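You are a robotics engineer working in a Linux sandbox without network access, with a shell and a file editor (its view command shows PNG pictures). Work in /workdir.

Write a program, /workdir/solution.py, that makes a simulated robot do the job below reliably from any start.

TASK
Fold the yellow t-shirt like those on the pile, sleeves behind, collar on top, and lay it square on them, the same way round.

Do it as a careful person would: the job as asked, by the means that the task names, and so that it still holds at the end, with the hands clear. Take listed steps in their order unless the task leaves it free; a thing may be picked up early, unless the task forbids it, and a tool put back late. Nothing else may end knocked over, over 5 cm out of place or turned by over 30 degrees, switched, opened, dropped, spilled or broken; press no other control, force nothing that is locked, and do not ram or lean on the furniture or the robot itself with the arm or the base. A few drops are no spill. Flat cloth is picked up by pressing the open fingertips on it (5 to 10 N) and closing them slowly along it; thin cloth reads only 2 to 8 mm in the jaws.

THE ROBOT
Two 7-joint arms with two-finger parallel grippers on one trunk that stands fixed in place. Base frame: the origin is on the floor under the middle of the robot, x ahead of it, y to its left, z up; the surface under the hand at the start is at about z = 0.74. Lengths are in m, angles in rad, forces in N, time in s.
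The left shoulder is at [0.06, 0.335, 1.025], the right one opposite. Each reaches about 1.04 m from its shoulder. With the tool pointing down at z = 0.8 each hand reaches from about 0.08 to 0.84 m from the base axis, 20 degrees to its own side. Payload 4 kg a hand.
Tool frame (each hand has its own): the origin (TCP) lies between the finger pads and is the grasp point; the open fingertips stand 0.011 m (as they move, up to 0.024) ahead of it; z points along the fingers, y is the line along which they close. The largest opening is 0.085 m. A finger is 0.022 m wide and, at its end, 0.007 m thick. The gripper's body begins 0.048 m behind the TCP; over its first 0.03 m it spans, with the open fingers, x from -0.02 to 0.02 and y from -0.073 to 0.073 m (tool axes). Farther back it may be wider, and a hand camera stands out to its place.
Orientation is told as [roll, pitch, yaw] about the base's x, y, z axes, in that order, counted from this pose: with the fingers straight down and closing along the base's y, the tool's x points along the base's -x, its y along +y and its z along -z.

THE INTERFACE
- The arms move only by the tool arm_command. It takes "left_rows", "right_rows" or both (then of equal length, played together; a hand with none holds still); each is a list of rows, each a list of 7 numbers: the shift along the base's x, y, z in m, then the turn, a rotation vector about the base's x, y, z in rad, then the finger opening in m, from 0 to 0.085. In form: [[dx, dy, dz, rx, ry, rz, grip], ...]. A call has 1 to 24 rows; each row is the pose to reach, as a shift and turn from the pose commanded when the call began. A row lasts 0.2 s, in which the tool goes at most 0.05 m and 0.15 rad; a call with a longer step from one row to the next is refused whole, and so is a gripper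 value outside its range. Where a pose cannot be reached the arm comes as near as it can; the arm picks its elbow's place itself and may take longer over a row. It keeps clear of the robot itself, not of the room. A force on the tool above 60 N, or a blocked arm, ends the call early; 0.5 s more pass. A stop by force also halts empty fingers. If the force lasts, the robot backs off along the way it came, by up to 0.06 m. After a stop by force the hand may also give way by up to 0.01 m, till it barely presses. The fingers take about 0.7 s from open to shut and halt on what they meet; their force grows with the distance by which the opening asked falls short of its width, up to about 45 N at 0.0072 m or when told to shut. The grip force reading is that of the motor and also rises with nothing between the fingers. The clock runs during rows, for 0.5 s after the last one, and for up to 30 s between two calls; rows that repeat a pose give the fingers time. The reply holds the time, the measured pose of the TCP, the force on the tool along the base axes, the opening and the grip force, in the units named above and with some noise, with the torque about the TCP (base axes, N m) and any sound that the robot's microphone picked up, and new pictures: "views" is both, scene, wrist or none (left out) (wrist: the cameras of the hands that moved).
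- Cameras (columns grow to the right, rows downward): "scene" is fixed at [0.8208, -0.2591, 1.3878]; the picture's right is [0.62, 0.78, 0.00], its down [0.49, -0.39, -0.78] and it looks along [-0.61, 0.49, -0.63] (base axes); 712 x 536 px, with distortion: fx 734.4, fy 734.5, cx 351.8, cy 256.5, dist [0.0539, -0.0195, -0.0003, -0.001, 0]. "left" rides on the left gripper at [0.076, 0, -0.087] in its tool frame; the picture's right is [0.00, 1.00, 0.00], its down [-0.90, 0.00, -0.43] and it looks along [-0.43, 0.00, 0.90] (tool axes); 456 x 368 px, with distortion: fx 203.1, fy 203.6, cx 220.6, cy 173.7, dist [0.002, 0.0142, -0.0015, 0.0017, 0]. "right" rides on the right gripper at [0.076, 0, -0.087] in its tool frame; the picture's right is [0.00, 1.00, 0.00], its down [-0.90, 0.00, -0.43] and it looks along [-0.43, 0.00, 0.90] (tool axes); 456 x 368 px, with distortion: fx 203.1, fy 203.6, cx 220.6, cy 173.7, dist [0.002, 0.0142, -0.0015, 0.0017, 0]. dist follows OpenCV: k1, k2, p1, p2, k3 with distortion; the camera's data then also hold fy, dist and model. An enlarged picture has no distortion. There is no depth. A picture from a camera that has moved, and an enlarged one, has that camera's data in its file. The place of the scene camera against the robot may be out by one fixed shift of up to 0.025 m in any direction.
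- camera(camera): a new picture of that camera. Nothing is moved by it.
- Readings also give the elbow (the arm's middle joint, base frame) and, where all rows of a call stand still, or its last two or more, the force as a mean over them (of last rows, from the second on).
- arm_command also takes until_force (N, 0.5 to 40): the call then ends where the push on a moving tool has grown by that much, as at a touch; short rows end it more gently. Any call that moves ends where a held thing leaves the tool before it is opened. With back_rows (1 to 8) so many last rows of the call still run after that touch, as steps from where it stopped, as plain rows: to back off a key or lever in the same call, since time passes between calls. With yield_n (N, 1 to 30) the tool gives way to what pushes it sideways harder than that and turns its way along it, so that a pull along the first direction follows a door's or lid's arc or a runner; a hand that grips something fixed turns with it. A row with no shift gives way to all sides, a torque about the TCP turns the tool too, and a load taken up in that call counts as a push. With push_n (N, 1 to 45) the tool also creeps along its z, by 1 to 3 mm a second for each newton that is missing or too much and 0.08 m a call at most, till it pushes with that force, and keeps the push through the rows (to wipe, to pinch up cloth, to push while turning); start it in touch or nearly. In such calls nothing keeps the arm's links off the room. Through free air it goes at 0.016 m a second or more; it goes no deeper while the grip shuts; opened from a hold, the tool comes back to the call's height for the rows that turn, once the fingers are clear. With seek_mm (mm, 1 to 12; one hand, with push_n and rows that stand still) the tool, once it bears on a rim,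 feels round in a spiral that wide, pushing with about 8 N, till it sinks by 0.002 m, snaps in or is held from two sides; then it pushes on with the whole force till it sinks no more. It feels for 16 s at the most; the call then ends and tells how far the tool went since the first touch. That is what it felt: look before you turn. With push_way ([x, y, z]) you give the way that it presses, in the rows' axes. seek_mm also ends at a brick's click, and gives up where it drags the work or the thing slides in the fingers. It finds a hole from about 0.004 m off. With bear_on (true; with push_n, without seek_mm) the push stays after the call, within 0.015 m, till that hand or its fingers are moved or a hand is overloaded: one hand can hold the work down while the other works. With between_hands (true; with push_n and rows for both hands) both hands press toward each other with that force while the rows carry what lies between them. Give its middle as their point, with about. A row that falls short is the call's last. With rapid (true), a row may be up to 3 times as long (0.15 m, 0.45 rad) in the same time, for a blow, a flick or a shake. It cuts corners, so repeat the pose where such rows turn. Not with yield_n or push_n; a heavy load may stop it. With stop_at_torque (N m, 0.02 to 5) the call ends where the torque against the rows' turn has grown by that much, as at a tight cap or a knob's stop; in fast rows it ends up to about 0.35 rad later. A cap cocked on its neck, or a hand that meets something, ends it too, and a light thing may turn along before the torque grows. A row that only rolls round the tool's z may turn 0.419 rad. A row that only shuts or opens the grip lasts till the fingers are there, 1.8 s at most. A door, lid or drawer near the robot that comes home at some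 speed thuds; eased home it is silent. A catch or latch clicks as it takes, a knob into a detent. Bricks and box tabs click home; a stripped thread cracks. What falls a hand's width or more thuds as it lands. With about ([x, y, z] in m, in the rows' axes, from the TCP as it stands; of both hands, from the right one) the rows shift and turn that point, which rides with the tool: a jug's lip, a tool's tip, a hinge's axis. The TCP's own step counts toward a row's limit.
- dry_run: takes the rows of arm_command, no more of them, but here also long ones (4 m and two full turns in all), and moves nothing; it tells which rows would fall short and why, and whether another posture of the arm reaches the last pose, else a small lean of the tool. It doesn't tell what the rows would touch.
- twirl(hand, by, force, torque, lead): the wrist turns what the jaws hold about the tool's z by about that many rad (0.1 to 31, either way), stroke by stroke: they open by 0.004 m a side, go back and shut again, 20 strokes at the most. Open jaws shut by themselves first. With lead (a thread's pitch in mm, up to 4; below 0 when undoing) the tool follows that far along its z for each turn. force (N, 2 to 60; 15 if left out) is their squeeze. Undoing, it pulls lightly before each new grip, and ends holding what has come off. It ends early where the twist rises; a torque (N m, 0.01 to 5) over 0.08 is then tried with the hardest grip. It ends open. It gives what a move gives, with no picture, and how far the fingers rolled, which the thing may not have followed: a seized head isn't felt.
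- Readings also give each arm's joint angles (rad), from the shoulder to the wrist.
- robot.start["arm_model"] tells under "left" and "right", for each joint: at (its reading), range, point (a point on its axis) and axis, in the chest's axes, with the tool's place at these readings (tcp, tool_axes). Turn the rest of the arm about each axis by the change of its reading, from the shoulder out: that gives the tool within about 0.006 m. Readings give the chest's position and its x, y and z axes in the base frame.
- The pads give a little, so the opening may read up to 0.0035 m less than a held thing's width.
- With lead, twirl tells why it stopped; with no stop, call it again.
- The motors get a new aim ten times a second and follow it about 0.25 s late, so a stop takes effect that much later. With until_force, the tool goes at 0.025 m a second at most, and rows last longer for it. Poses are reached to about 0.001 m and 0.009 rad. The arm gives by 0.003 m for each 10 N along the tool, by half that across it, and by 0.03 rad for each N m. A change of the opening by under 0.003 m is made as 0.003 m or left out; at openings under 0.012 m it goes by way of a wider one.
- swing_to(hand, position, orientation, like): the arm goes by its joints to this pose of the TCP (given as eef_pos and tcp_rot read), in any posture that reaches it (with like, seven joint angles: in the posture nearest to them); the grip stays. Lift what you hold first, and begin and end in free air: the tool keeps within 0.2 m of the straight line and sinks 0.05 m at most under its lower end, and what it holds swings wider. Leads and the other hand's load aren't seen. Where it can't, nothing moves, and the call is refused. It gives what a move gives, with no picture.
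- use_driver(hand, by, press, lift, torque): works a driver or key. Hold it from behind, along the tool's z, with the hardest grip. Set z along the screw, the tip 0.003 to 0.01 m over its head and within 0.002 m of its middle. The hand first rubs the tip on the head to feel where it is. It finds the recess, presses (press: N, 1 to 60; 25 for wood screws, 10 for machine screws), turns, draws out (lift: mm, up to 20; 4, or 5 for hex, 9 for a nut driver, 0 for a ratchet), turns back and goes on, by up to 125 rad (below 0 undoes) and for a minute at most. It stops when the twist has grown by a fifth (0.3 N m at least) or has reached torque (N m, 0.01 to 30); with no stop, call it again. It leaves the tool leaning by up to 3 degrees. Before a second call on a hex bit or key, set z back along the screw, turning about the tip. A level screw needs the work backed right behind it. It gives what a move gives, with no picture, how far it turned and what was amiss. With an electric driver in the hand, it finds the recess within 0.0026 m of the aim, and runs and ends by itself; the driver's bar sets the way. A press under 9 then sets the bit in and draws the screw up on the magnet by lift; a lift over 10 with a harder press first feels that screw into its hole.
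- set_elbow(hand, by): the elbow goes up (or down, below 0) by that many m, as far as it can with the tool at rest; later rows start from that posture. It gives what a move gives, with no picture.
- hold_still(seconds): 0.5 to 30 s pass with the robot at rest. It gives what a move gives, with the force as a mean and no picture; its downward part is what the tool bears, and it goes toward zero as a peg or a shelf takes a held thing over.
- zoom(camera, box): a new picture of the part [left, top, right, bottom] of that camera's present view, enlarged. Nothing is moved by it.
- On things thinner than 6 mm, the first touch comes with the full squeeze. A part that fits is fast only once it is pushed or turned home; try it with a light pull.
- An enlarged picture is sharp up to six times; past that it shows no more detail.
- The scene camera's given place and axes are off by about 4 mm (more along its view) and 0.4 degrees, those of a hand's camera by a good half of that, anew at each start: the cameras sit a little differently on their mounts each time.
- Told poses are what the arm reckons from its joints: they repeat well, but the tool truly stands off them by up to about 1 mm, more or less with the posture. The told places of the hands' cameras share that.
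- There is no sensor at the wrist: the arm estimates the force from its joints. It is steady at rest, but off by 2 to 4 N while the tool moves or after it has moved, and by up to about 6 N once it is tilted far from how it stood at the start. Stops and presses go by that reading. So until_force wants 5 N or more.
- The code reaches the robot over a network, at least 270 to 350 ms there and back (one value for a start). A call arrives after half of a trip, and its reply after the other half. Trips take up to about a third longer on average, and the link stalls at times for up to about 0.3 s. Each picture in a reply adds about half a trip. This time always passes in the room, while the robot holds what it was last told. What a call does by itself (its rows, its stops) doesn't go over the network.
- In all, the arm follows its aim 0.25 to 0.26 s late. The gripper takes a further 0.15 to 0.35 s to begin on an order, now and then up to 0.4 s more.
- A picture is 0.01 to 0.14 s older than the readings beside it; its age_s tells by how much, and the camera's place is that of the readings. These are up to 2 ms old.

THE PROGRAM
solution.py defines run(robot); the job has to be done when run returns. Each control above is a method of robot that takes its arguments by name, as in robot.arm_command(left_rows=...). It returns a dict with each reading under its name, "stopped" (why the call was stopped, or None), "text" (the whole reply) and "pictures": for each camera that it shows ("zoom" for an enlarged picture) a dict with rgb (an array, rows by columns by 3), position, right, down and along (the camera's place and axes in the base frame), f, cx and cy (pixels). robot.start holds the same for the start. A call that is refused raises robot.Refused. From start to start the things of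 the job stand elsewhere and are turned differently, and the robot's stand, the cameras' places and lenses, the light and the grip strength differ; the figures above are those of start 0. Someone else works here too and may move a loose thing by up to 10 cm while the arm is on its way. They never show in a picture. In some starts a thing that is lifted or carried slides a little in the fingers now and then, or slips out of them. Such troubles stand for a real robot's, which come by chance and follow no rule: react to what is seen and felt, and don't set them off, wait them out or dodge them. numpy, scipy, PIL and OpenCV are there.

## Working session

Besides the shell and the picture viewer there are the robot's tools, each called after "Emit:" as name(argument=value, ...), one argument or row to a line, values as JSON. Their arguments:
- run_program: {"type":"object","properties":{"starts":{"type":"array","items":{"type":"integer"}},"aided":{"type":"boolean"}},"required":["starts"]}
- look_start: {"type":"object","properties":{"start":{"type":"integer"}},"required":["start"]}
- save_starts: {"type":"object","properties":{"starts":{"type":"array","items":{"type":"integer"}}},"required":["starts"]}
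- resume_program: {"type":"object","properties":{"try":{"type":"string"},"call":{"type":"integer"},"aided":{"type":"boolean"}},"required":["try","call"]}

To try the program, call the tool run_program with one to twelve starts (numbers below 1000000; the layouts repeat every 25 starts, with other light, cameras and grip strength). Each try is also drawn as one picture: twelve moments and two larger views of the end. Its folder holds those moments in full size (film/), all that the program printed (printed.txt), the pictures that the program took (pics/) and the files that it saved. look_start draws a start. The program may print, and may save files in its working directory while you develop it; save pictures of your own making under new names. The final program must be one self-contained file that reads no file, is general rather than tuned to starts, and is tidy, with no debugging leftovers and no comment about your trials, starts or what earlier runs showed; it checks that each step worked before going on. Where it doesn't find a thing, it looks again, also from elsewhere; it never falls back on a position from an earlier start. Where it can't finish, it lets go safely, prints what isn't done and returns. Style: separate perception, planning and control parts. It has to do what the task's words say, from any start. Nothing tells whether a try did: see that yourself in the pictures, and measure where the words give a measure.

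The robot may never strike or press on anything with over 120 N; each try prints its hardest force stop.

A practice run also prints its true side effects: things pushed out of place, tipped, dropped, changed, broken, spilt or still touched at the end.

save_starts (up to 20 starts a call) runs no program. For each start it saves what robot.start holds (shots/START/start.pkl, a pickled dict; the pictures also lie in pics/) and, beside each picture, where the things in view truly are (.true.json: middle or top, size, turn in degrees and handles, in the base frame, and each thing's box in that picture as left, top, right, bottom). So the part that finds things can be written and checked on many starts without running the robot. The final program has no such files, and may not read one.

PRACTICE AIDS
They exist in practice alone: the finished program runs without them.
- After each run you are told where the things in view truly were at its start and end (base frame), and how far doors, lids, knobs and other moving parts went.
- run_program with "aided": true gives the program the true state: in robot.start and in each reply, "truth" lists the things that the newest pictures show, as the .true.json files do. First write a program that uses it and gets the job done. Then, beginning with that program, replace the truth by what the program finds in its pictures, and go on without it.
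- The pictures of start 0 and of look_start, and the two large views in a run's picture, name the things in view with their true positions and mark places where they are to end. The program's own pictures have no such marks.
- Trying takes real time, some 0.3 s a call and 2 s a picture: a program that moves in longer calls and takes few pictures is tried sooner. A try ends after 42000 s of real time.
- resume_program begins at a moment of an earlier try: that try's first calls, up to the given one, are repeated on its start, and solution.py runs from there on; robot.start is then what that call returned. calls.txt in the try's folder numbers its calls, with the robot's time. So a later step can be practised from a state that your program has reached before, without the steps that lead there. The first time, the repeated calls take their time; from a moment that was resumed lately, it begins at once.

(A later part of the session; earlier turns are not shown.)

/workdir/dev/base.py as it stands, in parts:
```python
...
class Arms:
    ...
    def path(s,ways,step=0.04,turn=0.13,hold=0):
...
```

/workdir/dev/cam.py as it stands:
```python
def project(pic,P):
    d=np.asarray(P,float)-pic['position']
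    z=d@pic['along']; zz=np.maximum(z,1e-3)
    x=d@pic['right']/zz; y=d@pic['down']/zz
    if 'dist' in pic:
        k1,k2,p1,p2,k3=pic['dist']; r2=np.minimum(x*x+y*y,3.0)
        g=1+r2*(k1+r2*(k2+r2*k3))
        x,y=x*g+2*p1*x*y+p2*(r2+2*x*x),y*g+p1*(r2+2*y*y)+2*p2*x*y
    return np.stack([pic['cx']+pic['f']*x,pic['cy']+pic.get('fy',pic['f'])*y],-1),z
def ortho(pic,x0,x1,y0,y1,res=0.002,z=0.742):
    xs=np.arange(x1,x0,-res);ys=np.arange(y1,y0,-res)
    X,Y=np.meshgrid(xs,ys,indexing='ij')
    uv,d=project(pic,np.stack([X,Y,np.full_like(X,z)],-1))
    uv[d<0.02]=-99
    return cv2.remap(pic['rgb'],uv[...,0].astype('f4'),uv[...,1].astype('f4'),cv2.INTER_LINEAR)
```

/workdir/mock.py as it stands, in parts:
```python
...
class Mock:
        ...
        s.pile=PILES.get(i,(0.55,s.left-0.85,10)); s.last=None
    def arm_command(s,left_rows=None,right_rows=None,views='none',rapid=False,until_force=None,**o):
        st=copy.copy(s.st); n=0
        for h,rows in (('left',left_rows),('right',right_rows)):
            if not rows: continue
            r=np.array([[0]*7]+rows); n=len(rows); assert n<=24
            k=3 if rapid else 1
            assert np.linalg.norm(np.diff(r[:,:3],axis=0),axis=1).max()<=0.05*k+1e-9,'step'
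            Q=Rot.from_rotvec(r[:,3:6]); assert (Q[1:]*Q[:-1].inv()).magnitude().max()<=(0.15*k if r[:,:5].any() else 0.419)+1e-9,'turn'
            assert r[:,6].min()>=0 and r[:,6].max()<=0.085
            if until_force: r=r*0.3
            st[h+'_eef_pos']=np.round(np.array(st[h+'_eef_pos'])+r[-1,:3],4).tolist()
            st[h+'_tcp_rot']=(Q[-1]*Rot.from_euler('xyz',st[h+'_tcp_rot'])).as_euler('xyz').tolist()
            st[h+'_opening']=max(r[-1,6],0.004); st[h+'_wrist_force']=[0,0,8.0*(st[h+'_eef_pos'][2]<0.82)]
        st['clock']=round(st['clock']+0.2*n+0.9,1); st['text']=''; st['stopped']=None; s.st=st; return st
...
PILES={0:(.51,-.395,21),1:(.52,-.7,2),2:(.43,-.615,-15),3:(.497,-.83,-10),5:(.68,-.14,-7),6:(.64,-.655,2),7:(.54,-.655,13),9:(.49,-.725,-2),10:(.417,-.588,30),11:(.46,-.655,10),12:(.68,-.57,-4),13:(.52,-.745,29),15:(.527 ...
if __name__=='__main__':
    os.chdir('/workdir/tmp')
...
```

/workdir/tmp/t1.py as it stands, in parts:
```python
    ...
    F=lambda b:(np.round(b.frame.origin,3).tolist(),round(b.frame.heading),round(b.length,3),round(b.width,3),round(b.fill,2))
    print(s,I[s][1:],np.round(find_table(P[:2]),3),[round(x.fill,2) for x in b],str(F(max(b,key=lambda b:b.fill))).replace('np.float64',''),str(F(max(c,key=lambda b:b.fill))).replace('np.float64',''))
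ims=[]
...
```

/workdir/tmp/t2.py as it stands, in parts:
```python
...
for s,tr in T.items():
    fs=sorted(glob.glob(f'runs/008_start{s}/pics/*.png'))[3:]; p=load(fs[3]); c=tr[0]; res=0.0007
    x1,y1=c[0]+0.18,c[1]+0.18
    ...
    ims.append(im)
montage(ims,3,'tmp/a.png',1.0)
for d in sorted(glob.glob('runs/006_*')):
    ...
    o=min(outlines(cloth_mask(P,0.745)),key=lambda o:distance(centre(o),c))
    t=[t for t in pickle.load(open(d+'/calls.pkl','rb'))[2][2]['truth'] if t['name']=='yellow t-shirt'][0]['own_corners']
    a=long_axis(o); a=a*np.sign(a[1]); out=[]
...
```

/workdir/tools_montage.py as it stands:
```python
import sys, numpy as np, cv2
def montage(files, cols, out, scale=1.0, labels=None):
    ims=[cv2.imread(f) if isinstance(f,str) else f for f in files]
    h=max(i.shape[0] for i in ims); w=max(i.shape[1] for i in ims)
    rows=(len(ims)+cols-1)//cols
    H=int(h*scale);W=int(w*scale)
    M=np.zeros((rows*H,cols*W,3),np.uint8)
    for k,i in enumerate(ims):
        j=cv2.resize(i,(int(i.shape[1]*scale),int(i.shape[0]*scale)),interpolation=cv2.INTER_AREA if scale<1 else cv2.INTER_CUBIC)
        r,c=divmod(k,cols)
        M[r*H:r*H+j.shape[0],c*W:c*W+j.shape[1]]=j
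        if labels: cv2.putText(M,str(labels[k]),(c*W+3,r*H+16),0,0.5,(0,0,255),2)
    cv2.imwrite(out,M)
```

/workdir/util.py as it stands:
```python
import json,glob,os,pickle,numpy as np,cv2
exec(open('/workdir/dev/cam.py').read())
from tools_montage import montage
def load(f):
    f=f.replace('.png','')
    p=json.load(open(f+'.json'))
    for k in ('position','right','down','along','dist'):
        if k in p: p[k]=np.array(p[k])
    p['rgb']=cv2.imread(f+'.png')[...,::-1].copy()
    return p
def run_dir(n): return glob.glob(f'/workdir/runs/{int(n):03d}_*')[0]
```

Emit:
run_program(
  starts=[0,4,24,10,23,2,1,13,3,9,12,19],
  aided=true,
)

```text
start 0: the program ran to its end; ended at 215 s after 99 calls; force stops 0; side effects: none; picture: runs/009_start0/film.png
truly, at the start (base frame, m): yellow t-shirt middle [0.563, 0.125, 0.775], its own corners (two of the hem, then the upper outer ends) [[0.49, 0.157, 0.742], [0.569, 0.148, 0.742], [0.546, 0.025, 0.741], [0.532, 0.213, 0.743]], the middle of its top edge [0.633, 0.045, 0.742], 18% lying open; folded yellow t-shirt middle [0.506, -0.404, 0.771], turned -67.0 degrees; folded yellow t-shirt middle [0.514, -0.395, 0.75], turned -69.0 degrees
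truly, at the end (base frame, m): yellow t-shirt middle [0.513, -0.391, 0.783], its own corners (two of the hem, then the upper outer ends) [[0.55, -0.272, 0.785], [0.591, -0.49, 0.742], [0.604, -0.571, 0.745], [0.514, -0.303, 0.794]], the middle of its top edge [0.61, -0.316, 0.753], 39% lying open; folded yellow t-shirt middle [0.506, -0.404, 0.771], turned -67.0 degrees; folded yellow t-shirt middle [0.514, -0.395, 0.75], turned -69.0 degrees
spread 0.467 0.332 folded 0.2 0.284 0.84 offset 0.0

start 4: the program ran to its end; ended at 166 s after 73 calls; force stops 0; side effects: none; picture: runs/009_start4/film.png
truly, at the start (base frame, m): yellow t-shirt middle [0.604, 0.136, 0.775], its own corners (two of the hem, then the upper outer ends) [[0.526, 0.153, 0.742], [0.604, 0.16, 0.742], [0.606, 0.035, 0.741], [0.555, 0.216, 0.743]], the middle of its top edge [0.688, 0.071, 0.742], 18% lying open
truly, at the end (base frame, m): yellow t-shirt middle [0.652, -0.009, 0.751], its own corners (two of the hem, then the upper outer ends) [[0.869, 0.133, 0.751], [0.841, -0.165, 0.751], [0.559, -0.013, 0.773], [0.57, -0.014, 0.748]], the middle of its top edge [0.44, -0.016, 0.742], 48% lying open
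  return _methods._mean(a, axis=axis, dtype=dtype,
  ret = ret.dtype.type(ret / rcount)
  r = _umath_linalg.det(a, signature=signature)
alg/_linalg.py", line 1862, in svd
    u, s, vh = gufunc(a, signature=signature)
               ~~~~~~^^^^^^^^^^^^^^^^^^^^^^^^
    raise LinAlgError("SVD did not converge")
numpy.linalg.LinAlgError: SVD did not converge

start 24: the program ran to its end; ended at 210 s after 98 calls; force stops 0; side effects: none; picture: runs/009_start24/film.png
truly, at the start (base frame, m): yellow t-shirt middle [0.623, 0.055, 0.775], its own corners (two of the hem, then the upper outer ends) [[0.551, 0.089, 0.742], [0.629, 0.078, 0.742], [0.602, -0.044, 0.741], [0.594, 0.144, 0.743]], the middle of its top edge [0.69, -0.028, 0.742], 18% lying open; folded yellow t-shirt middle [0.561, -0.511, 0.771], turned -88.0 degrees; folded yellow t-shirt middle [0.57, -0.505, 0.75], turned -90.0 degrees
truly, at the end (base frame, m): yellow t-shirt middle [0.571, -0.497, 0.785], its own corners (two of the hem, then the upper outer ends) [[0.652, -0.423, 0.789], [0.64, -0.635, 0.756], [0.594, -0.643, 0.741], [0.628, -0.427, 0.793]], the middle of its top edge [0.687, -0.446, 0.753], 36% lying open; folded yellow t-shirt middle [0.561, -0.511, 0.771], turned -88.0 degrees; folded yellow t-shirt middle [0.57, -0.505, 0.75], turned -90.0 degrees
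spread 0.476 0.34 folded 0.201 0.278 0.83 offset 0.0

start 10: the program ran to its end; ended at 49 s after 21 calls; force stops 0; side effects: none; picture: runs/009_start10/film.png
truly, at the start (base frame, m): yellow t-shirt middle [0.46, -0.139, 0.775], its own corners (two of the hem, then the upper outer ends) [[0.384, -0.115, 0.742], [0.463, -0.116, 0.742], [0.451, -0.24, 0.741], [0.42, -0.055, 0.743]], the middle of its top edge [0.537, -0.213, 0.742], 18% lying open; folded yellow t-shirt middle [0.412, -0.597, 0.771], turned -57.0 degrees; folded yellow t-shirt middle [0.417, -0.588, 0.75], turned -60.0 degrees
truly, at the end (base frame, m): yellow t-shirt middle [0.323, -0.059, 0.757], its own corners (two of the hem, then the upper outer ends) [[0.375, -0.094, 0.75], [0.377, -0.167, 0.749], [0.312, -0.244, 0.773], [0.315, 0.148, 0.755]], the middle of its top edge [0.435, -0.042, 0.742], 33% lying open
no hem

start 23: the program ran to its end; ended at 151 s after 74 calls; force stops 0; side effects: none; picture: runs/009_start23/film.png
truly, at the start (base frame, m): yellow t-shirt middle [0.516, -0.032, 0.775], its own corners (two of the hem, then the upper outer ends) [[0.44, -0.01, 0.742], [0.519, -0.008, 0.742], [0.511, -0.133, 0.741], [0.473, 0.051, 0.743]], the middle of its top edge [0.596, -0.103, 0.742], 18% lying open; folded yellow t-shirt middle [0.586, -0.534, 0.771], turned -62.0 degrees; folded yellow t-shirt middle [0.592, -0.526, 0.75], turned -64.0 degrees
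truly, at the end (base frame, m): yellow t-shirt middle [0.57, -0.01, 0.75], its own corners (two of the hem, then the upper outer ends) [[0.782, 0.149, 0.744], [0.77, -0.187, 0.748], [0.476, -0.047, 0.749], [0.494, -0.011, 0.758]], the middle of its top edge [0.362, -0.001, 0.742], 52% lying open
  return _methods._mean(a, axis=axis, dtype=dtype,
  ret = ret.dtype.type(ret / rcount)
  r = _umath_linalg.det(a, signature=signature)
alg/_linalg.py", line 1862, in svd
    u, s, vh = gufunc(a, signature=signature)
               ~~~~~~^^^^^^^^^^^^^^^^^^^^^^^^
    raise LinAlgError("SVD did not converge")
numpy.linalg.LinAlgError: SVD did not converge

start 2: the program ran to its end; ended at 214 s after 100 calls; force stops 0; side effects: none; picture: runs/009_start2/film.png
truly, at the start (base frame, m): yellow t-shirt middle [0.474, -0.135, 0.775], its own corners (two of the hem, then the upper outer ends) [[0.395, -0.122, 0.742], [0.474, -0.11, 0.742], [0.482, -0.235, 0.741], [0.422, -0.057, 0.743]], the middle of its top edge [0.562, -0.195, 0.742], 18% lying open; folded yellow t-shirt middle [0.426, -0.615, 0.771], turned -103.0 degrees; folded yellow t-shirt middle [0.436, -0.617, 0.75], turned -106.0 degrees
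truly, at the end (base frame, m): yellow t-shirt middle [0.445, -0.593, 0.786], its own corners (two of the hem, then the upper outer ends) [[0.537, -0.548, 0.793], [0.505, -0.737, 0.777], [0.426, -0.757, 0.741], [0.522, -0.53, 0.794]], the middle of its top edge [0.571, -0.586, 0.785], 37% lying open; folded yellow t-shirt middle [0.426, -0.615, 0.771], turned -103.0 degrees; folded yellow t-shirt middle [0.436, -0.617, 0.75], turned -106.0 degrees
spread 0.47 0.343 folded 0.207 0.292 0.77 offset 0.0

start 1: the program ran to its end; ended at 221 s after 109 calls; force stops 0; side effects: none; picture: runs/009_start1/film.png
truly, at the start (base frame, m): yellow t-shirt middle [0.523, -0.071, 0.775], its own corners (two of the hem, then the upper outer ends) [[0.444, -0.078, 0.742], [0.517, -0.047, 0.742], [0.556, -0.166, 0.741], [0.453, -0.009, 0.743]], the middle of its top edge [0.624, -0.107, 0.742], 18% lying open
truly, at the end (base frame, m): yellow t-shirt middle [0.542, -0.684, 0.786], its own corners (two of the hem, then the upper outer ends) [[0.634, -0.635, 0.785], [0.584, -0.825, 0.747], [0.568, -0.846, 0.741], [0.588, -0.622, 0.794]], the middle of its top edge [0.645, -0.625, 0.75], 36% lying open; folded yellow t-shirt middle [0.515, -0.701, 0.771], turned -86.0 degrees; folded yellow t-shirt middle [0.527, -0.694, 0.75], turned -89.0 degrees
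spread 0.474 0.348 folded 0.197 0.277 0.78 offset 0.025

start 13: the program ran to its end; ended at 162 s after 75 calls; force stops 0; side effects: none; picture: runs/009_start13/film.png
truly, at the start (base frame, m): yellow t-shirt middle [0.473, -0.043, 0.775], its own corners (two of the hem, then the upper outer ends) [[0.393, -0.048, 0.742], [0.467, -0.019, 0.742], [0.503, -0.139, 0.741], [0.404, 0.021, 0.743]], the middle of its top edge [0.572, -0.082, 0.742], 18% lying open; folded yellow t-shirt middle [0.517, -0.749, 0.771], turned -60.0 degrees; folded yellow t-shirt middle [0.523, -0.74, 0.75], turned -62.0 degrees
truly, at the end (base frame, m): yellow t-shirt middle [0.579, -0.026, 0.75], its own corners (two of the hem, then the upper outer ends) [[0.804, 0.076, 0.749], [0.772, -0.196, 0.747], [0.488, -0.035, 0.755], [0.525, 0.02, 0.764]], the middle of its top edge [0.359, -0.03, 0.742], 49% lying open
  return _methods._mean(a, axis=axis, dtype=dtype,
  ret = ret.dtype.type(ret / rcount)
  r = _umath_linalg.det(a, signature=signature)
alg/_linalg.py", line 1862, in svd
    u, s, vh = gufunc(a, signature=signature)
               ~~~~~~^^^^^^^^^^^^^^^^^^^^^^^^
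    raise LinAlgError("SVD did not converge")
numpy.linalg.LinAlgError: SVD did not converge

start 3: the program ran to its end; ended at 230 s after 106 calls; force stops 0; side effects: none; picture: runs/009_start3/film.png
truly, at the start (base frame, m): yellow t-shirt middle [0.527, -0.245, 0.775], its own corners (two of the hem, then the upper outer ends) [[0.449, -0.266, 0.742], [0.516, -0.224, 0.742], [0.575, -0.334, 0.741], [0.447, -0.196, 0.743]], the middle of its top edge [0.631, -0.264, 0.742], 18% lying open
truly, at the end (base frame, m): yellow t-shirt middle [0.518, -0.674, 0.766], its own corners (two of the hem, then the upper outer ends) [[0.604, -0.561, 0.754], [0.557, -0.735, 0.781], [0.527, -0.922, 0.789], [0.584, -0.56, 0.754]], the middle of its top edge [0.628, -0.684, 0.744], 37% lying open; folded yellow t-shirt middle [0.493, -0.829, 0.771], turned -99.0 degrees; folded yellow t-shirt middle [0.502, -0.833, 0.75], turned -101.0 degrees
spread 0.469 0.337 folded 0.2 0.27 0.83 offset 0.2

start 9: the program ran to its end; ended at 159 s after 75 calls; force stops 0; side effects: none; picture: runs/009_start9/film.png
truly, at the start (base frame, m): yellow t-shirt middle [0.532, -0.112, 0.775], its own corners (two of the hem, then the upper outer ends) [[0.456, -0.137, 0.742], [0.52, -0.091, 0.742], [0.585, -0.198, 0.741], [0.449, -0.067, 0.743]], the middle of its top edge [0.637, -0.126, 0.742], 18% lying open
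truly, at the end (base frame, m): yellow t-shirt middle [0.569, -0.093, 0.75], its own corners (two of the hem, then the upper outer ends) [[0.793, 0.049, 0.746], [0.763, -0.277, 0.742], [0.462, -0.124, 0.757], [0.495, -0.071, 0.749]], the middle of its top edge [0.359, -0.083, 0.742], 52% lying open
  return _methods._mean(a, axis=axis, dtype=dtype,
  ret = ret.dtype.type(ret / rcount)
  r = _umath_linalg.det(a, signature=signature)
alg/_linalg.py", line 1862, in svd
    u, s, vh = gufunc(a, signature=signature)
               ~~~~~~^^^^^^^^^^^^^^^^^^^^^^^^
    raise LinAlgError("SVD did not converge")
numpy.linalg.LinAlgError: SVD did not converge

start 12: the program ran to its end; ended at 212 s after 97 calls; force stops 0; side effects: none; picture: runs/009_start12/film.png
truly, at the start (base frame, m): yellow t-shirt middle [0.608, -0.041, 0.775], its own corners (two of the hem, then the upper outer ends) [[0.529, -0.025, 0.742], [0.608, -0.017, 0.742], [0.611, -0.142, 0.741], [0.558, 0.039, 0.743]], the middle of its top edge [0.693, -0.105, 0.742], 18% lying open
truly, at the end (base frame, m): yellow t-shirt middle [0.711, -0.554, 0.81], its own corners (two of the hem, then the upper outer ends) [[0.764, -0.55, 0.787], [0.76, -0.507, 0.783], [0.701, -0.569, 0.782], [0.762, -0.501, 0.783]], the middle of its top edge [0.71, -0.581, 0.853], 17% lying open; folded yellow t-shirt middle [0.679, -0.568, 0.771], turned -93.0 degrees; folded yellow t-shirt middle [0.688, -0.568, 0.75], turned -95.0 degrees
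spread 0.473 0.333 folded 0.175 0.291 0.79

start 19: the program ran to its end; ended at 146 s after 72 calls; force stops 0; side effects: none; picture: runs/009_start19/film.png
truly, at the start (base frame, m): yellow t-shirt middle [0.544, -0.084, 0.775], its own corners (two of the hem, then the upper outer ends) [[0.464, -0.08, 0.742], [0.541, -0.06, 0.742], [0.562, -0.183, 0.741], [0.483, -0.012, 0.743]], the middle of its top edge [0.638, -0.134, 0.742], 18% lying open
truly, at the end (base frame, m): yellow t-shirt middle [0.575, 0.006, 0.75], its own corners (two of the hem, then the upper outer ends) [[0.778, 0.156, 0.744], [0.789, -0.122, 0.755], [0.493, -0.013, 0.752], [0.531, 0.055, 0.756]], the middle of its top edge [0.36, 0.002, 0.742], 49% lying open
  return _methods._mean(a, axis=axis, dtype=dtype,
  ret = ret.dtype.type(ret / rcount)
  r = _umath_linalg.det(a, signature=signature)
alg/_linalg.py", line 1862, in svd
    u, s, vh = gufunc(a, signature=signature)
               ~~~~~~^^^^^^^^^^^^^^^^^^^^^^^^
    raise LinAlgError("SVD did not converge")
numpy.linalg.LinAlgError: SVD did not converge
```

```bash
cd /workdir; cat > sv.py <<'E'
"""sv.py run stages(comma) [starts] [--res r] [--cols n]: top views of the looks of those stages"""
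import sys,re
from util import *
def looks(d):
    calls=pickle.load(open(d+'/calls.pkl','rb'))
    fs=sorted(glob.glob(d+'/pics/*.png')); fs=[f for f in fs if not os.path.basename(f).startswith('000')]
    out=[];k=0;prev=False
    for c in calls:
        pic=c[0] in('camera','zoom')
        if pic:
            f=fs[k];k+=1
            if not prev: out.append([c[4],[]])
            out[-1][1].append(f)
        prev=pic
    return out
def yel(rgb):
    rgb=rgb.astype('f4'); return (np.minimum(rgb[..., 0], rgb[..., 1]) - rgb[..., 2]) / (rgb.max(-1) + 10)>0.25
def merged(files,x0,x1,y0,y1,res,z):
    im=None
    for f in files:
        p=load(f); o=ortho(p,x0,x1,y0,y1,res,z)
        if im is None: im=o
        else:
            m=cv2.erode((o.max(-1)>70).astype('u1'),np.ones((5,5)))>0; im[m]=o[m]
    return im[...,::-1].copy()
def tile(stage,files,res,half=None):
    files=[f for f in files if 'scene' not in f]
    raw=[f for f in files if 'zoom' not in f]; zo=[f for f in files if 'zoom' in f]
    z=0.785 if len(raw)==1 else 0.746
    p=[load(f) for f in raw]; c=np.mean([q['position'] for q in p],0)[:2]
    m=yel(merged(raw,c[0]-0.4,c[0]+0.4,c[1]-0.3,c[1]+0.3,0.004,z)[...,::-1]).astype('u1')
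    n,l,st,cen=cv2.connectedComponentsWithStats(m)
    if n>1:
        k=1+np.argmax(st[1:,4]); c=np.array([c[0]+0.4-(st[k,1]+st[k,3]/2)*0.004,c[1]+0.3-(st[k,0]+st[k,2]/2)*0.004])
    h=half or (0.27 if stage.split()[0] in('opened','spread','side','strip','heap') else 0.19)
    return merged(raw[::-1]+zo[::-1],c[0]-h,c[0]+h,c[1]-h,c[1]+h,2*h/res,z)
if __name__=='__main__':
    a=sys.argv[1:]; opt=lambda k,v:(lambda i:(a.pop(i),float(a.pop(i)))[1])(a.index(k)) if k in a else v
    px=opt('--px',300); cols=int(opt('--cols',6)); half=opt('--half',None)
    ims=[];lab=[]
    for d in sorted(glob.glob(f'runs/{int(a[0]):03d}_*'),key=lambda d:int(d.split('start')[1])):
        s=d.split('start')[1]
        if len(a)>2 and s not in a[2:]: continue
        for stage,files in looks(d):
            if any(re.fullmatch(w,stage) for w in a[1].split(',')) and any('scene' not in f for f in files):
                ims.append(tile(stage,files,px,half)); lab.append(f'{s} {stage}')
    montage(ims,min(cols,len(ims)),'tmp/a.png',1.0,lab)
E
python sv.py 9 'spread,side left,strip,folded,laid,slid' 0 24 2 1 3 12 --px 270; for s in 0 1 3; do tail -n 300 runs/009_start$s/log.txt | grep "^[0-9]" | tail -1 | cut -c1-40; done
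```

```text
99 [4159s None] zoom {'camera': 'right',
109 [4453s None] zoom {'camera': 'right'
106 [4463s None] zoom {'camera': 'right'
```

View /workdir/tmp/a.png

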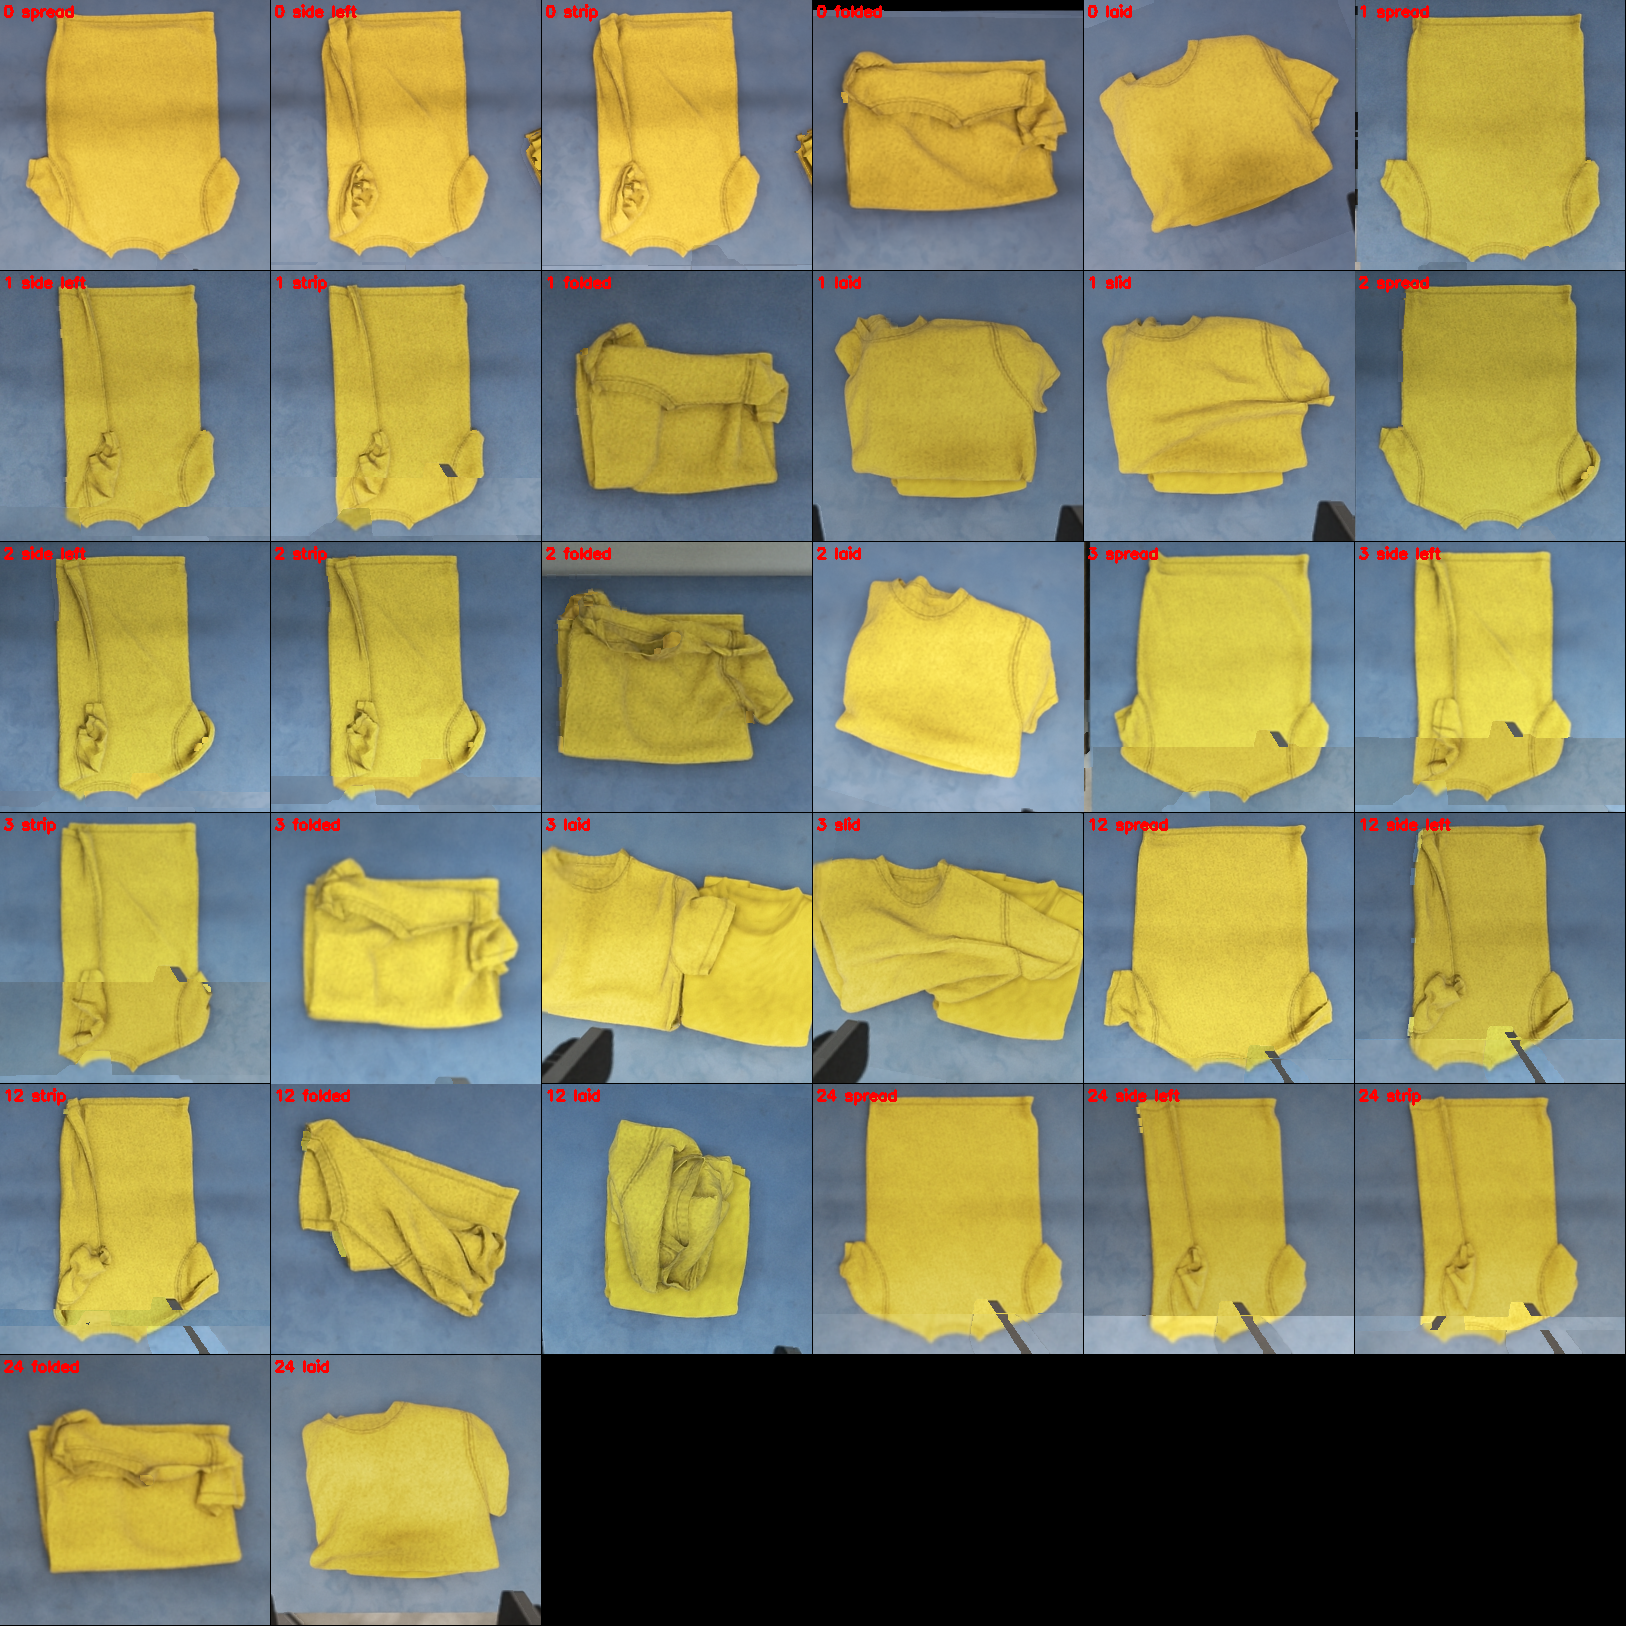

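```bash
cd /workdir; cat > lg.py <<'E'
"""lg.py run start [from-stage] [n]: compact log"""
import sys,re
t=open(f'runs/{int(sys.argv[1]):03d}_start{sys.argv[2]}/log.txt').read()
if len(sys.argv)>3: t=t[t.index('## stage '+sys.argv[3]):]
out=[];last={}
for l in t.split('\n'):
    if re.match(r'\d+ \[.*(camera|zoom)',l) or l.startswith('   T') or not l.strip(' !'): continue
    m=re.match(r'(\d+) \[(\d+)s (\S+)\] (\w+) (.*)',l)
    if m: hands=[h for h in 'lr' if {'l':'left','r':'right'}[h] in m[5]]; out.append(f"{m[1]} t{m[3]} "+(m[4] if m[4]!='arm_command' else 'n'+re.search(r': (\d+)',m[5])[1])); continue
    m=re.match(r'   ([lr]) \[(.*?)\] \[(.*?)\] F\[(.*?)\] o(\S+) (\S+) q(.*)',l)
    if m:
        if m[1] in hands:
            p=[round(float(x),3) for x in m[2].split(',')]; r=[int(x) for x in m[3].split(',')]
            out[-1]+=f" {m[1].upper()}{p[0]},{p[1]},{p[2]} {(r[2]+360)%360-180}/{r[1]} F{','.join(str(round(float(x))) for x in m[4].split(','))} o{float(m[5])*1000:.1f}"+(' q'+m[7].replace(' ','') if 'q' in sys.argv[5:] else '')
        continue
    out.append(l.strip()[:230].replace('np.float64',''))
print('\n'.join(out[:int(sys.argv[4]) if len(sys.argv)>4 else 999]))
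E
python lg.py 9 24 spread 75; python sv.py 9 'opened,spread,side left,side right' 4 9 13 23 10 --px 270 --cols 6
```

```text
## stage spread
30 t82.5 n10 L0.612,0.17,1.238 0/21 F1,0,2 o85.0 R0.613,-0.17,1.239 0/21 F-1,1,2 o85.0
35 t86.7 n7 R0.415,-0.42,1.169 0/12 F0,0,2 o85.0
36 t89.5 n9 R0.494,-0.134,0.917 45/36 F-1,-1,2 o35.1
## grips [0.896, 0.149, 0.767, -12.547, 30.0, 0.035] [0.598, 0.209, 0.767, 45.345, 12.0, 0.035]
37 t93.1 n10 L0.895,0.149,0.888 -12/33 F1,1,1 o35.1
38 t95.8 n8 R0.591,0.19,0.887 45/19 F0,0,0 o35.1
! right hand out of reach, approached as far as the arm can: row 8 (row 8: the arm would meet the other arm; short by 0.018 m and 0.017 rad)
39 t99.2 n5 L0.896,0.149,0.767 -12/30 F2,1,2 o35.1 R0.598,0.209,0.767 46/12 F0,2,2 o35.1
## press {'left': 1.6999999999999997, 'right': 1.4}
40 t100.1 n1 L0.897,0.149,0.767 -13/30 F0,2,5 o35.1 R0.598,0.209,0.767 46/12 F0,0,5 o35.1
## press {'left': 4.5, 'right': 4.699999999999999}
41 t102.0 n1 L0.896,0.146,0.767 -13/30 F0,-1,7 o3.9 R0.599,0.209,0.768 45/12 F0,-1,6 o2.7
42 t105.7 n10 L0.888,0.081,0.774 -12/33 F1,0,2 o3.5 R0.596,-0.003,0.777 45/12 F-1,2,1 o2.7
43 t108.8 n8 L0.888,0.065,0.884 -12/36 F2,1,2 o35.5 R0.596,-0.018,0.886 45/12 F1,0,0 o34.7
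44 t112.0 n12 R0.414,-0.42,1.17 0/12 F0,3,-1 o85.0
## stage side left
45 t115.6 n10 L0.613,0.17,1.239 0/21 F1,1,1 o84.6 R0.614,-0.168,1.238 0/21 F0,0,1 o85.0
50 t119.8 n7 L0.415,0.42,1.169 0/12 F2,0,1 o84.6
51 t123.2 n9 L0.488,0.122,0.916 -45/35 F2,2,2 o34.7
## grips [0.899, -0.138, 0.767, 13.229, 30.0, 0.035] [0.591, -0.198, 0.766, -45.116, 9.0, 0.035]
52 t126.7 n10 R0.897,-0.138,0.887 13/36 F0,0,0 o34.7
53 t129.2 n8 L0.575,-0.156,0.889 -45/18 F0,1,1 o34.7
! left hand out of reach, approached as far as the arm can: row 8 (row 8: the arm would meet the other arm; short by 0.044 m and 0.052 rad)
54 t130.2 n1 L0.575,-0.156,0.89 -45/18 F0,2,1 o34.7
! left hand out of reach, approached as far as the arm can: row 1 (row 1: the arm would meet the other arm; short by 0.043 m and 0.052 rad)
55 t134.5 n5 L0.577,-0.159,0.882 -45/17 F1,1,2 o34.7 R0.897,-0.138,0.854 13/34 F-1,1,0 o34.7
! left hand out of reach, approached as far as the arm can: row 1 (row 1: the arm would meet the other arm; short by 0.029 m and 0.035 rad)
## press {'right': -1.6, 'left': 0.7999999999999999}
56 t135.7 n1 L0.577,-0.158,0.878 -45/17 F1,1,2 o34.7 R0.898,-0.138,0.85 13/34 F-1,1,1 o34.7
## press {'right': 0.0, 'left': 0.7000000000000001}
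57 t136.6 n1 L0.577,-0.158,0.874 -45/17 F1,0,1 o34.7 R0.898,-0.138,0.846 13/34 F0,-1,2 o34.7
58 t138.1 n1 L0.577,-0.158,0.875 -45/17 F2,0,1 o0.0 R0.898,-0.138,0.846 13/34 F-1,0,1 o0.0
59 t141.8 n10 L0.582,-0.024,0.781 -45/9 F1,0,1 o0.0 R0.888,-0.075,0.779 14/33 F-1,0,2 o0.0
60 t144.3 n8 L0.582,-0.009,0.892 -45/9 F1,0,1 o34.7 R0.887,-0.06,0.889 14/36 F-1,0,2 o34.7
61 t148.3 n12 L0.416,0.419,1.169 0/12 F1,-1,0 o84.6
## stage side right
62 t151.8 n10 L0.613,0.131,1.239 0/21 F2,0,0 o84.6 R0.614,-0.21,1.24 0/18 F0,0,0 o85.0
## stage strip
67 t155.7 n1 L0.613,0.129,1.238 0/21 F1,1,1 o84.6 R0.614,-0.209,1.239 0/18 F-2,1,-1 o85.0
## strip 0.464 0.273 0.841 0.477
## grips [0.464, 0.061, 0.767, -31.573, 15.0, 0.04] [0.502, -0.164, 0.767, 38.427, 15.0, 0.04]
72 t160.6 n9 L0.464,0.062,0.887 -31/15 F2,1,1 o40.6 R0.501,-0.165,0.887 38/15 F0,0,0 o39.8
73 t162.4 n5 L0.464,0.061,0.768 -31/15 F2,1,4 o40.6 R0.502,-0.164,0.767 38/15 F2,0,2 o39.8
## press {'left': 3.3000000000000003, 'right': 1.7}
74 t163.3 n1 L0.464,0.061,0.768 -32/15 F0,1,10 o41.0 R0.502,-0.164,0.766 38/15 F0,0,6 o40.2
## press {'left': 8.700000000000001, 'right': 6.2}
75 t165.6 n1 L0.467,0.061,0.769 -32/16 F3,3,12 o3.5 R0.503,-0.162,0.768 38/16 F0,1,8 o3.5
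76 t169.5 n14 L0.866,0.091,0.784 -22/30 F0,-2,2 o3.5 R0.86,-0.15,0.785 29/27 F-3,3,1 o3.5
77 t172.8 n8 L0.894,0.095,0.893 -22/36 F2,-1,1 o34.7 R0.888,-0.149,0.893 29/33 F0,0,-1 o35.5
## stage folded
78 t176.3 n10 L0.613,0.131,1.239 0/21 F2,0,2 o85.0 R0.614,-0.211,1.24 0/18 F-1,2,1 o85.0
## stage pile
83 t180.7 n7 R0.475,-0.489,1.138 2/24 F0,3,0 o85.0
## grips [0.728, 0.087, 0.77, -49.573, 33.0, 0.045] [0.736, -0.151, 0.77, 15.427, 15.0, 0.045]
86 t185.5 n11 L0.728,0.086,0.891 -50/33 F2,1,1 o45.2 R0.736,-0.153,0.89 16/15 F0,1,0 o45.2
87 t188.0 n5 L0.728,0.088,0.769 -50/33 F1,1,1 o45.2 R0.736,-0.148,0.769 16/15 F-1,1,3 o45.2
## press {'left': 0.5000000000000001, 'right': 2.3000000000000003}
88 t189.0 n1 L0.728,0.088,0.766 -50/33 F2,0,4 o45.2 R0.737,-0.148,0.767 16/15 F-1,1,4 o45.6
## press {'left': 3.6999999999999997, 'right': 3.4000000000000004}
89 t190.9 n1 L0.728,0.087,0.768 -50/34 F0,-2,4 o6.2 R0.737,-0.146,0.769 15/15 F0,4,5 o5.5
90 t193.4 n8 L0.85,0.09,1.027 -50/45 F2,-2,0 o6.2 R0.85,-0.149,1.029 15/32 F-1,4,0 o4.7
92 t197.2 n13 L0.65,-0.38,1.02 -49/54 F1,-3,2 o6.2 R0.662,-0.617,1.027 -9/15 F-1,4,1 o4.7
93 t199.9 n9 L0.471,-0.386,0.82 -49/34 F2,-3,3 o6.2 R0.474,-0.621,0.821 -9/15 F2,4,3 o4.7
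94 t202.4 n8 L0.456,-0.386,0.93 -49/33 F2,0,2 o35.1 R0.459,-0.622,0.932 -9/15 F-2,1,0 o34.7
95 t207.0 n18 L0.415,0.421,1.17 0/12 F0,1,2 o85.0
## stage laid
96 t209.0 n6 R0.472,-0.489,1.138 0/24 F-2,1,-1 o84.6
```

View /workdir/tmp/a.png

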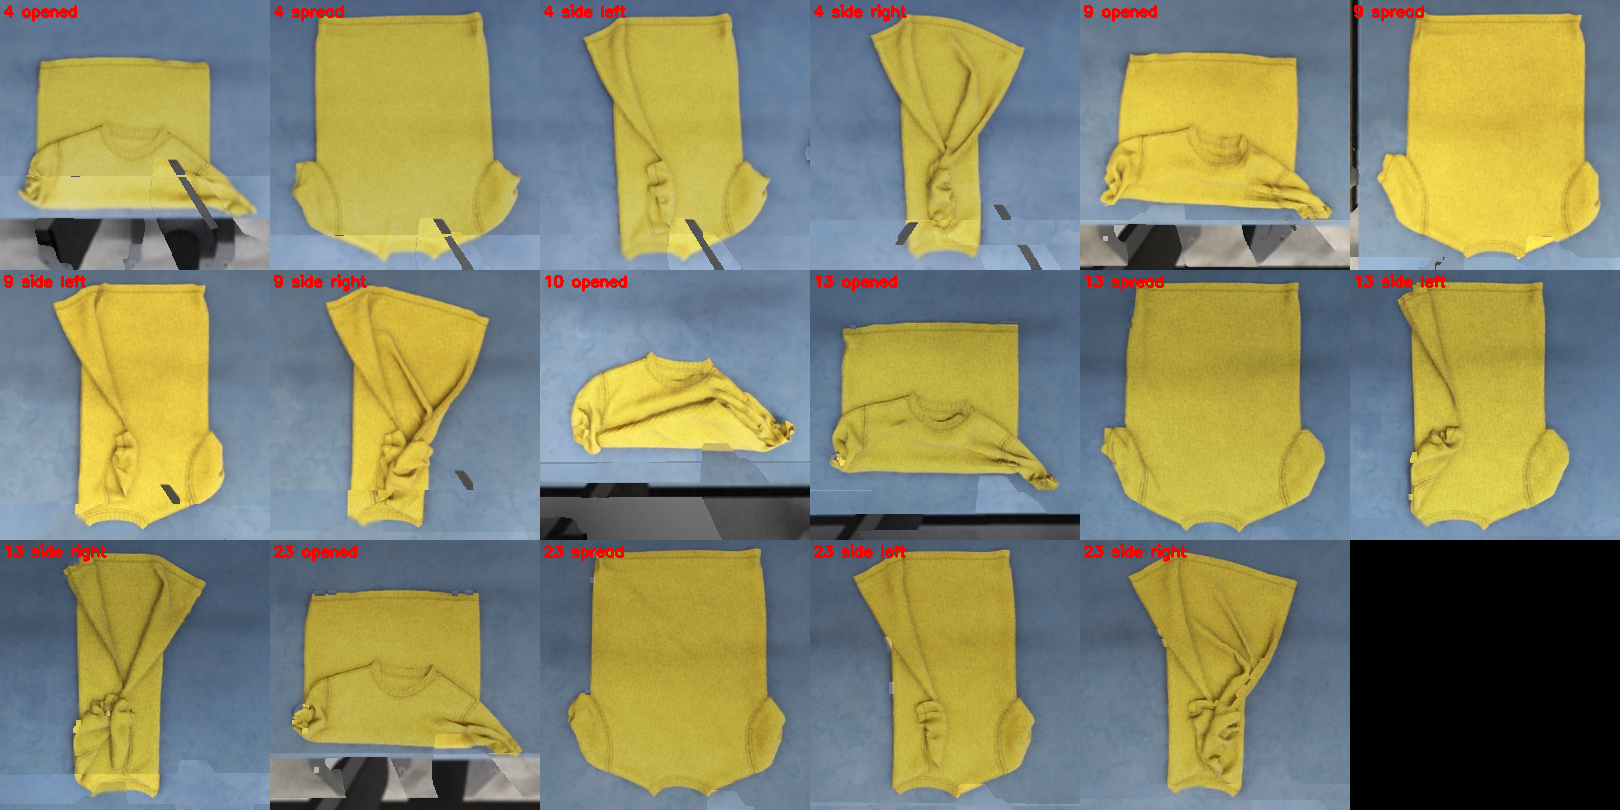

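```bash
cd /workdir; python - <<'E'
import pickle,glob,re,numpy as np
for s in (0,24,2,1,3,12,4,9,13,23,19,10):
    d=f'runs/009_start{s}'; c=pickle.load(open(d+'/calls.pkl','rb')); seen={}
    for n,k,r,t,st in c:
        for x in r.get('truth',[]):
            if x['name']=='yellow t-shirt' and n=='camera' and k['camera']!='scene':
                seen[st]=x['top_z']
                if st=='heap': s0=np.array(x['own_corners'][2][:2]); s1=np.array(x['own_corners'][3][:2])
    g=[l for l in open(d+'/log.txt') if l.startswith('## grips')][0]; L,R=[np.array(eval(m)) for m in re.findall(r'\[.*?\]',g)]
    w=(s0-s1)/np.linalg.norm(s0-s1); a=np.array([-w[1],w[0]])
    sh=[(r['left_opening'],r['right_opening']) for n,k,r,t,st in c if n=='arm_command' and st=='heap' and r['right_opening']<0.02][1]
    print(s,np.round([1000*(R[:2]-s0)@w,1000*(R[:2]-s0)@a]),sh,{k:round(v-0.74,3) for k,v in seen.items() if k not in('survey','heap')})
E
python lg.py 9 10 heap 14; python sv.py 9 'spread,side left' 24 1 --px 520 --cols 4 --half 0.26
```

```text
0 [-3.  4.] (0.0068, 0.0044) {'opened': 0.046, 'spread': 0.038, 'side left': 0.038, 'side right': 0.039, 'strip': 0.039, 'folded': 0.06, 'pile': 0.06, 'laid': 0.072}
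24 [-2.  5.] (0.0066, 0.0051) {'opened': 0.045, 'spread': 0.033, 'side left': 0.033, 'side right': 0.034, 'strip': 0.034, 'folded': 0.054, 'pile': 0.054, 'laid': 0.079}
2 [0. 3.] (0.0051, 0.0063) {'opened': 0.038, 'spread': 0.036, 'side left': 0.036, 'side right': 0.038, 'strip': 0.038, 'folded': 0.066, 'pile': 0.066, 'laid': 0.072}
1 [2. 7.] (0.0056, 0.006) {'opened': 0.036, 'spread': 0.034, 'side left': 0.034, 'side right': 0.034, 'strip': 0.034, 'folded': 0.062, 'pile': 0.062, 'laid': 0.076, 'slid': 0.078}
3 [1. 1.] (0.0044, 0.0044) {'opened': 0.038, 'spread': 0.035, 'side left': 0.04, 'side right': 0.04, 'strip': 0.04, 'folded': 0.051, 'pile': 0.051, 'laid': 0.066, 'slid': 0.066}
12 [2. 1.] (0.0071, 0.0044) {'opened': 0.04, 'spread': 0.03, 'side left': 0.044, 'side right': 0.043, 'strip': 0.043, 'folded': 0.052, 'pile': 0.052, 'laid': 0.125}
4 [-3.  6.] (0.0079, 0.0053) {'opened': 0.041, 'spread': 0.032, 'side left': 0.033, 'side right': 0.053, 'strip': 0.053}
9 [2. 8.] (0.0045, 0.0045) {'opened': 0.041, 'spread': 0.032, 'side left': 0.033, 'side right': 0.051, 'strip': 0.051}
13 [3. 3.] (0.0056, 0.006) {'opened': 0.04, 'spread': 0.031, 'side left': 0.045, 'side right': 0.041, 'strip': 0.041}
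23 [1. 4.] (0.0072, 0.0043) {'opened': 0.043, 'spread': 0.037, 'side left': 0.036, 'side right': 0.056, 'strip': 0.056}
19 [2. 4.] (0.006, 0.0043) {'opened': 0.042, 'spread': 0.032, 'side left': 0.047, 'side right': 0.044, 'strip': 0.044}
10 [-5.  3.] (0.0068, 0.0056) {'opened': 0.068}
## stage heap
5 t20.3 n6 L0.436,0.003,1.24 0/12 F-1,0,0 o85.3 R0.437,-0.278,1.24 0/12 F-1,-1,1 o85.3
## grips [0.413, -0.051, 0.765, 67.845, -12.0, 0.045] [0.453, -0.235, 0.765, -88.445, -12.0, 0.045]
10 t26.7 n13 L0.412,-0.052,0.885 67/-12 F0,0,1 o44.8 R0.453,-0.235,0.885 -88/-12 F1,-1,0 o45.2
11 t28.5 n5 L0.414,-0.052,0.768 68/-12 F1,1,8 o45.2 R0.453,-0.235,0.766 -88/-12 F0,0,3 o45.2
## press {'left': 6.5, 'right': 2.6}
12 t30.6 n1 L0.416,-0.052,0.77 68/-12 F2,0,10 o8.0 R0.454,-0.235,0.768 -88/-12 F1,-2,5 o6.0
13 t34.9 n17 L0.69,0.106,1.27 -12/39 F0,1,0 o6.8 R0.693,-0.179,1.273 8/36 F-2,-1,1 o5.6
14 t38.2 n3 L0.69,0.155,1.273 -9/36 F-2,-2,-2 o6.8 R0.692,-0.228,1.274 5/35 F-2,0,1 o5.6
! stopped in row 2 (left hand): the force on the tool changed by as much as was asked; the commanded pose now lies on the row's line, as far along as the tool got
## taut 0.19 1.192
15 t42.2 n15 L0.307,0.141,0.785 -23/1 F0,0,2 o6.8 R0.306,-0.217,0.786 16/0 F2,1,1 o5.6
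16 t44.7 n8 L0.306,0.141,0.895 -23/0 F0,0,1 o34.8 R0.306,-0.217,0.896 16/0 F1,1,0 o35.6
## stage opened
```

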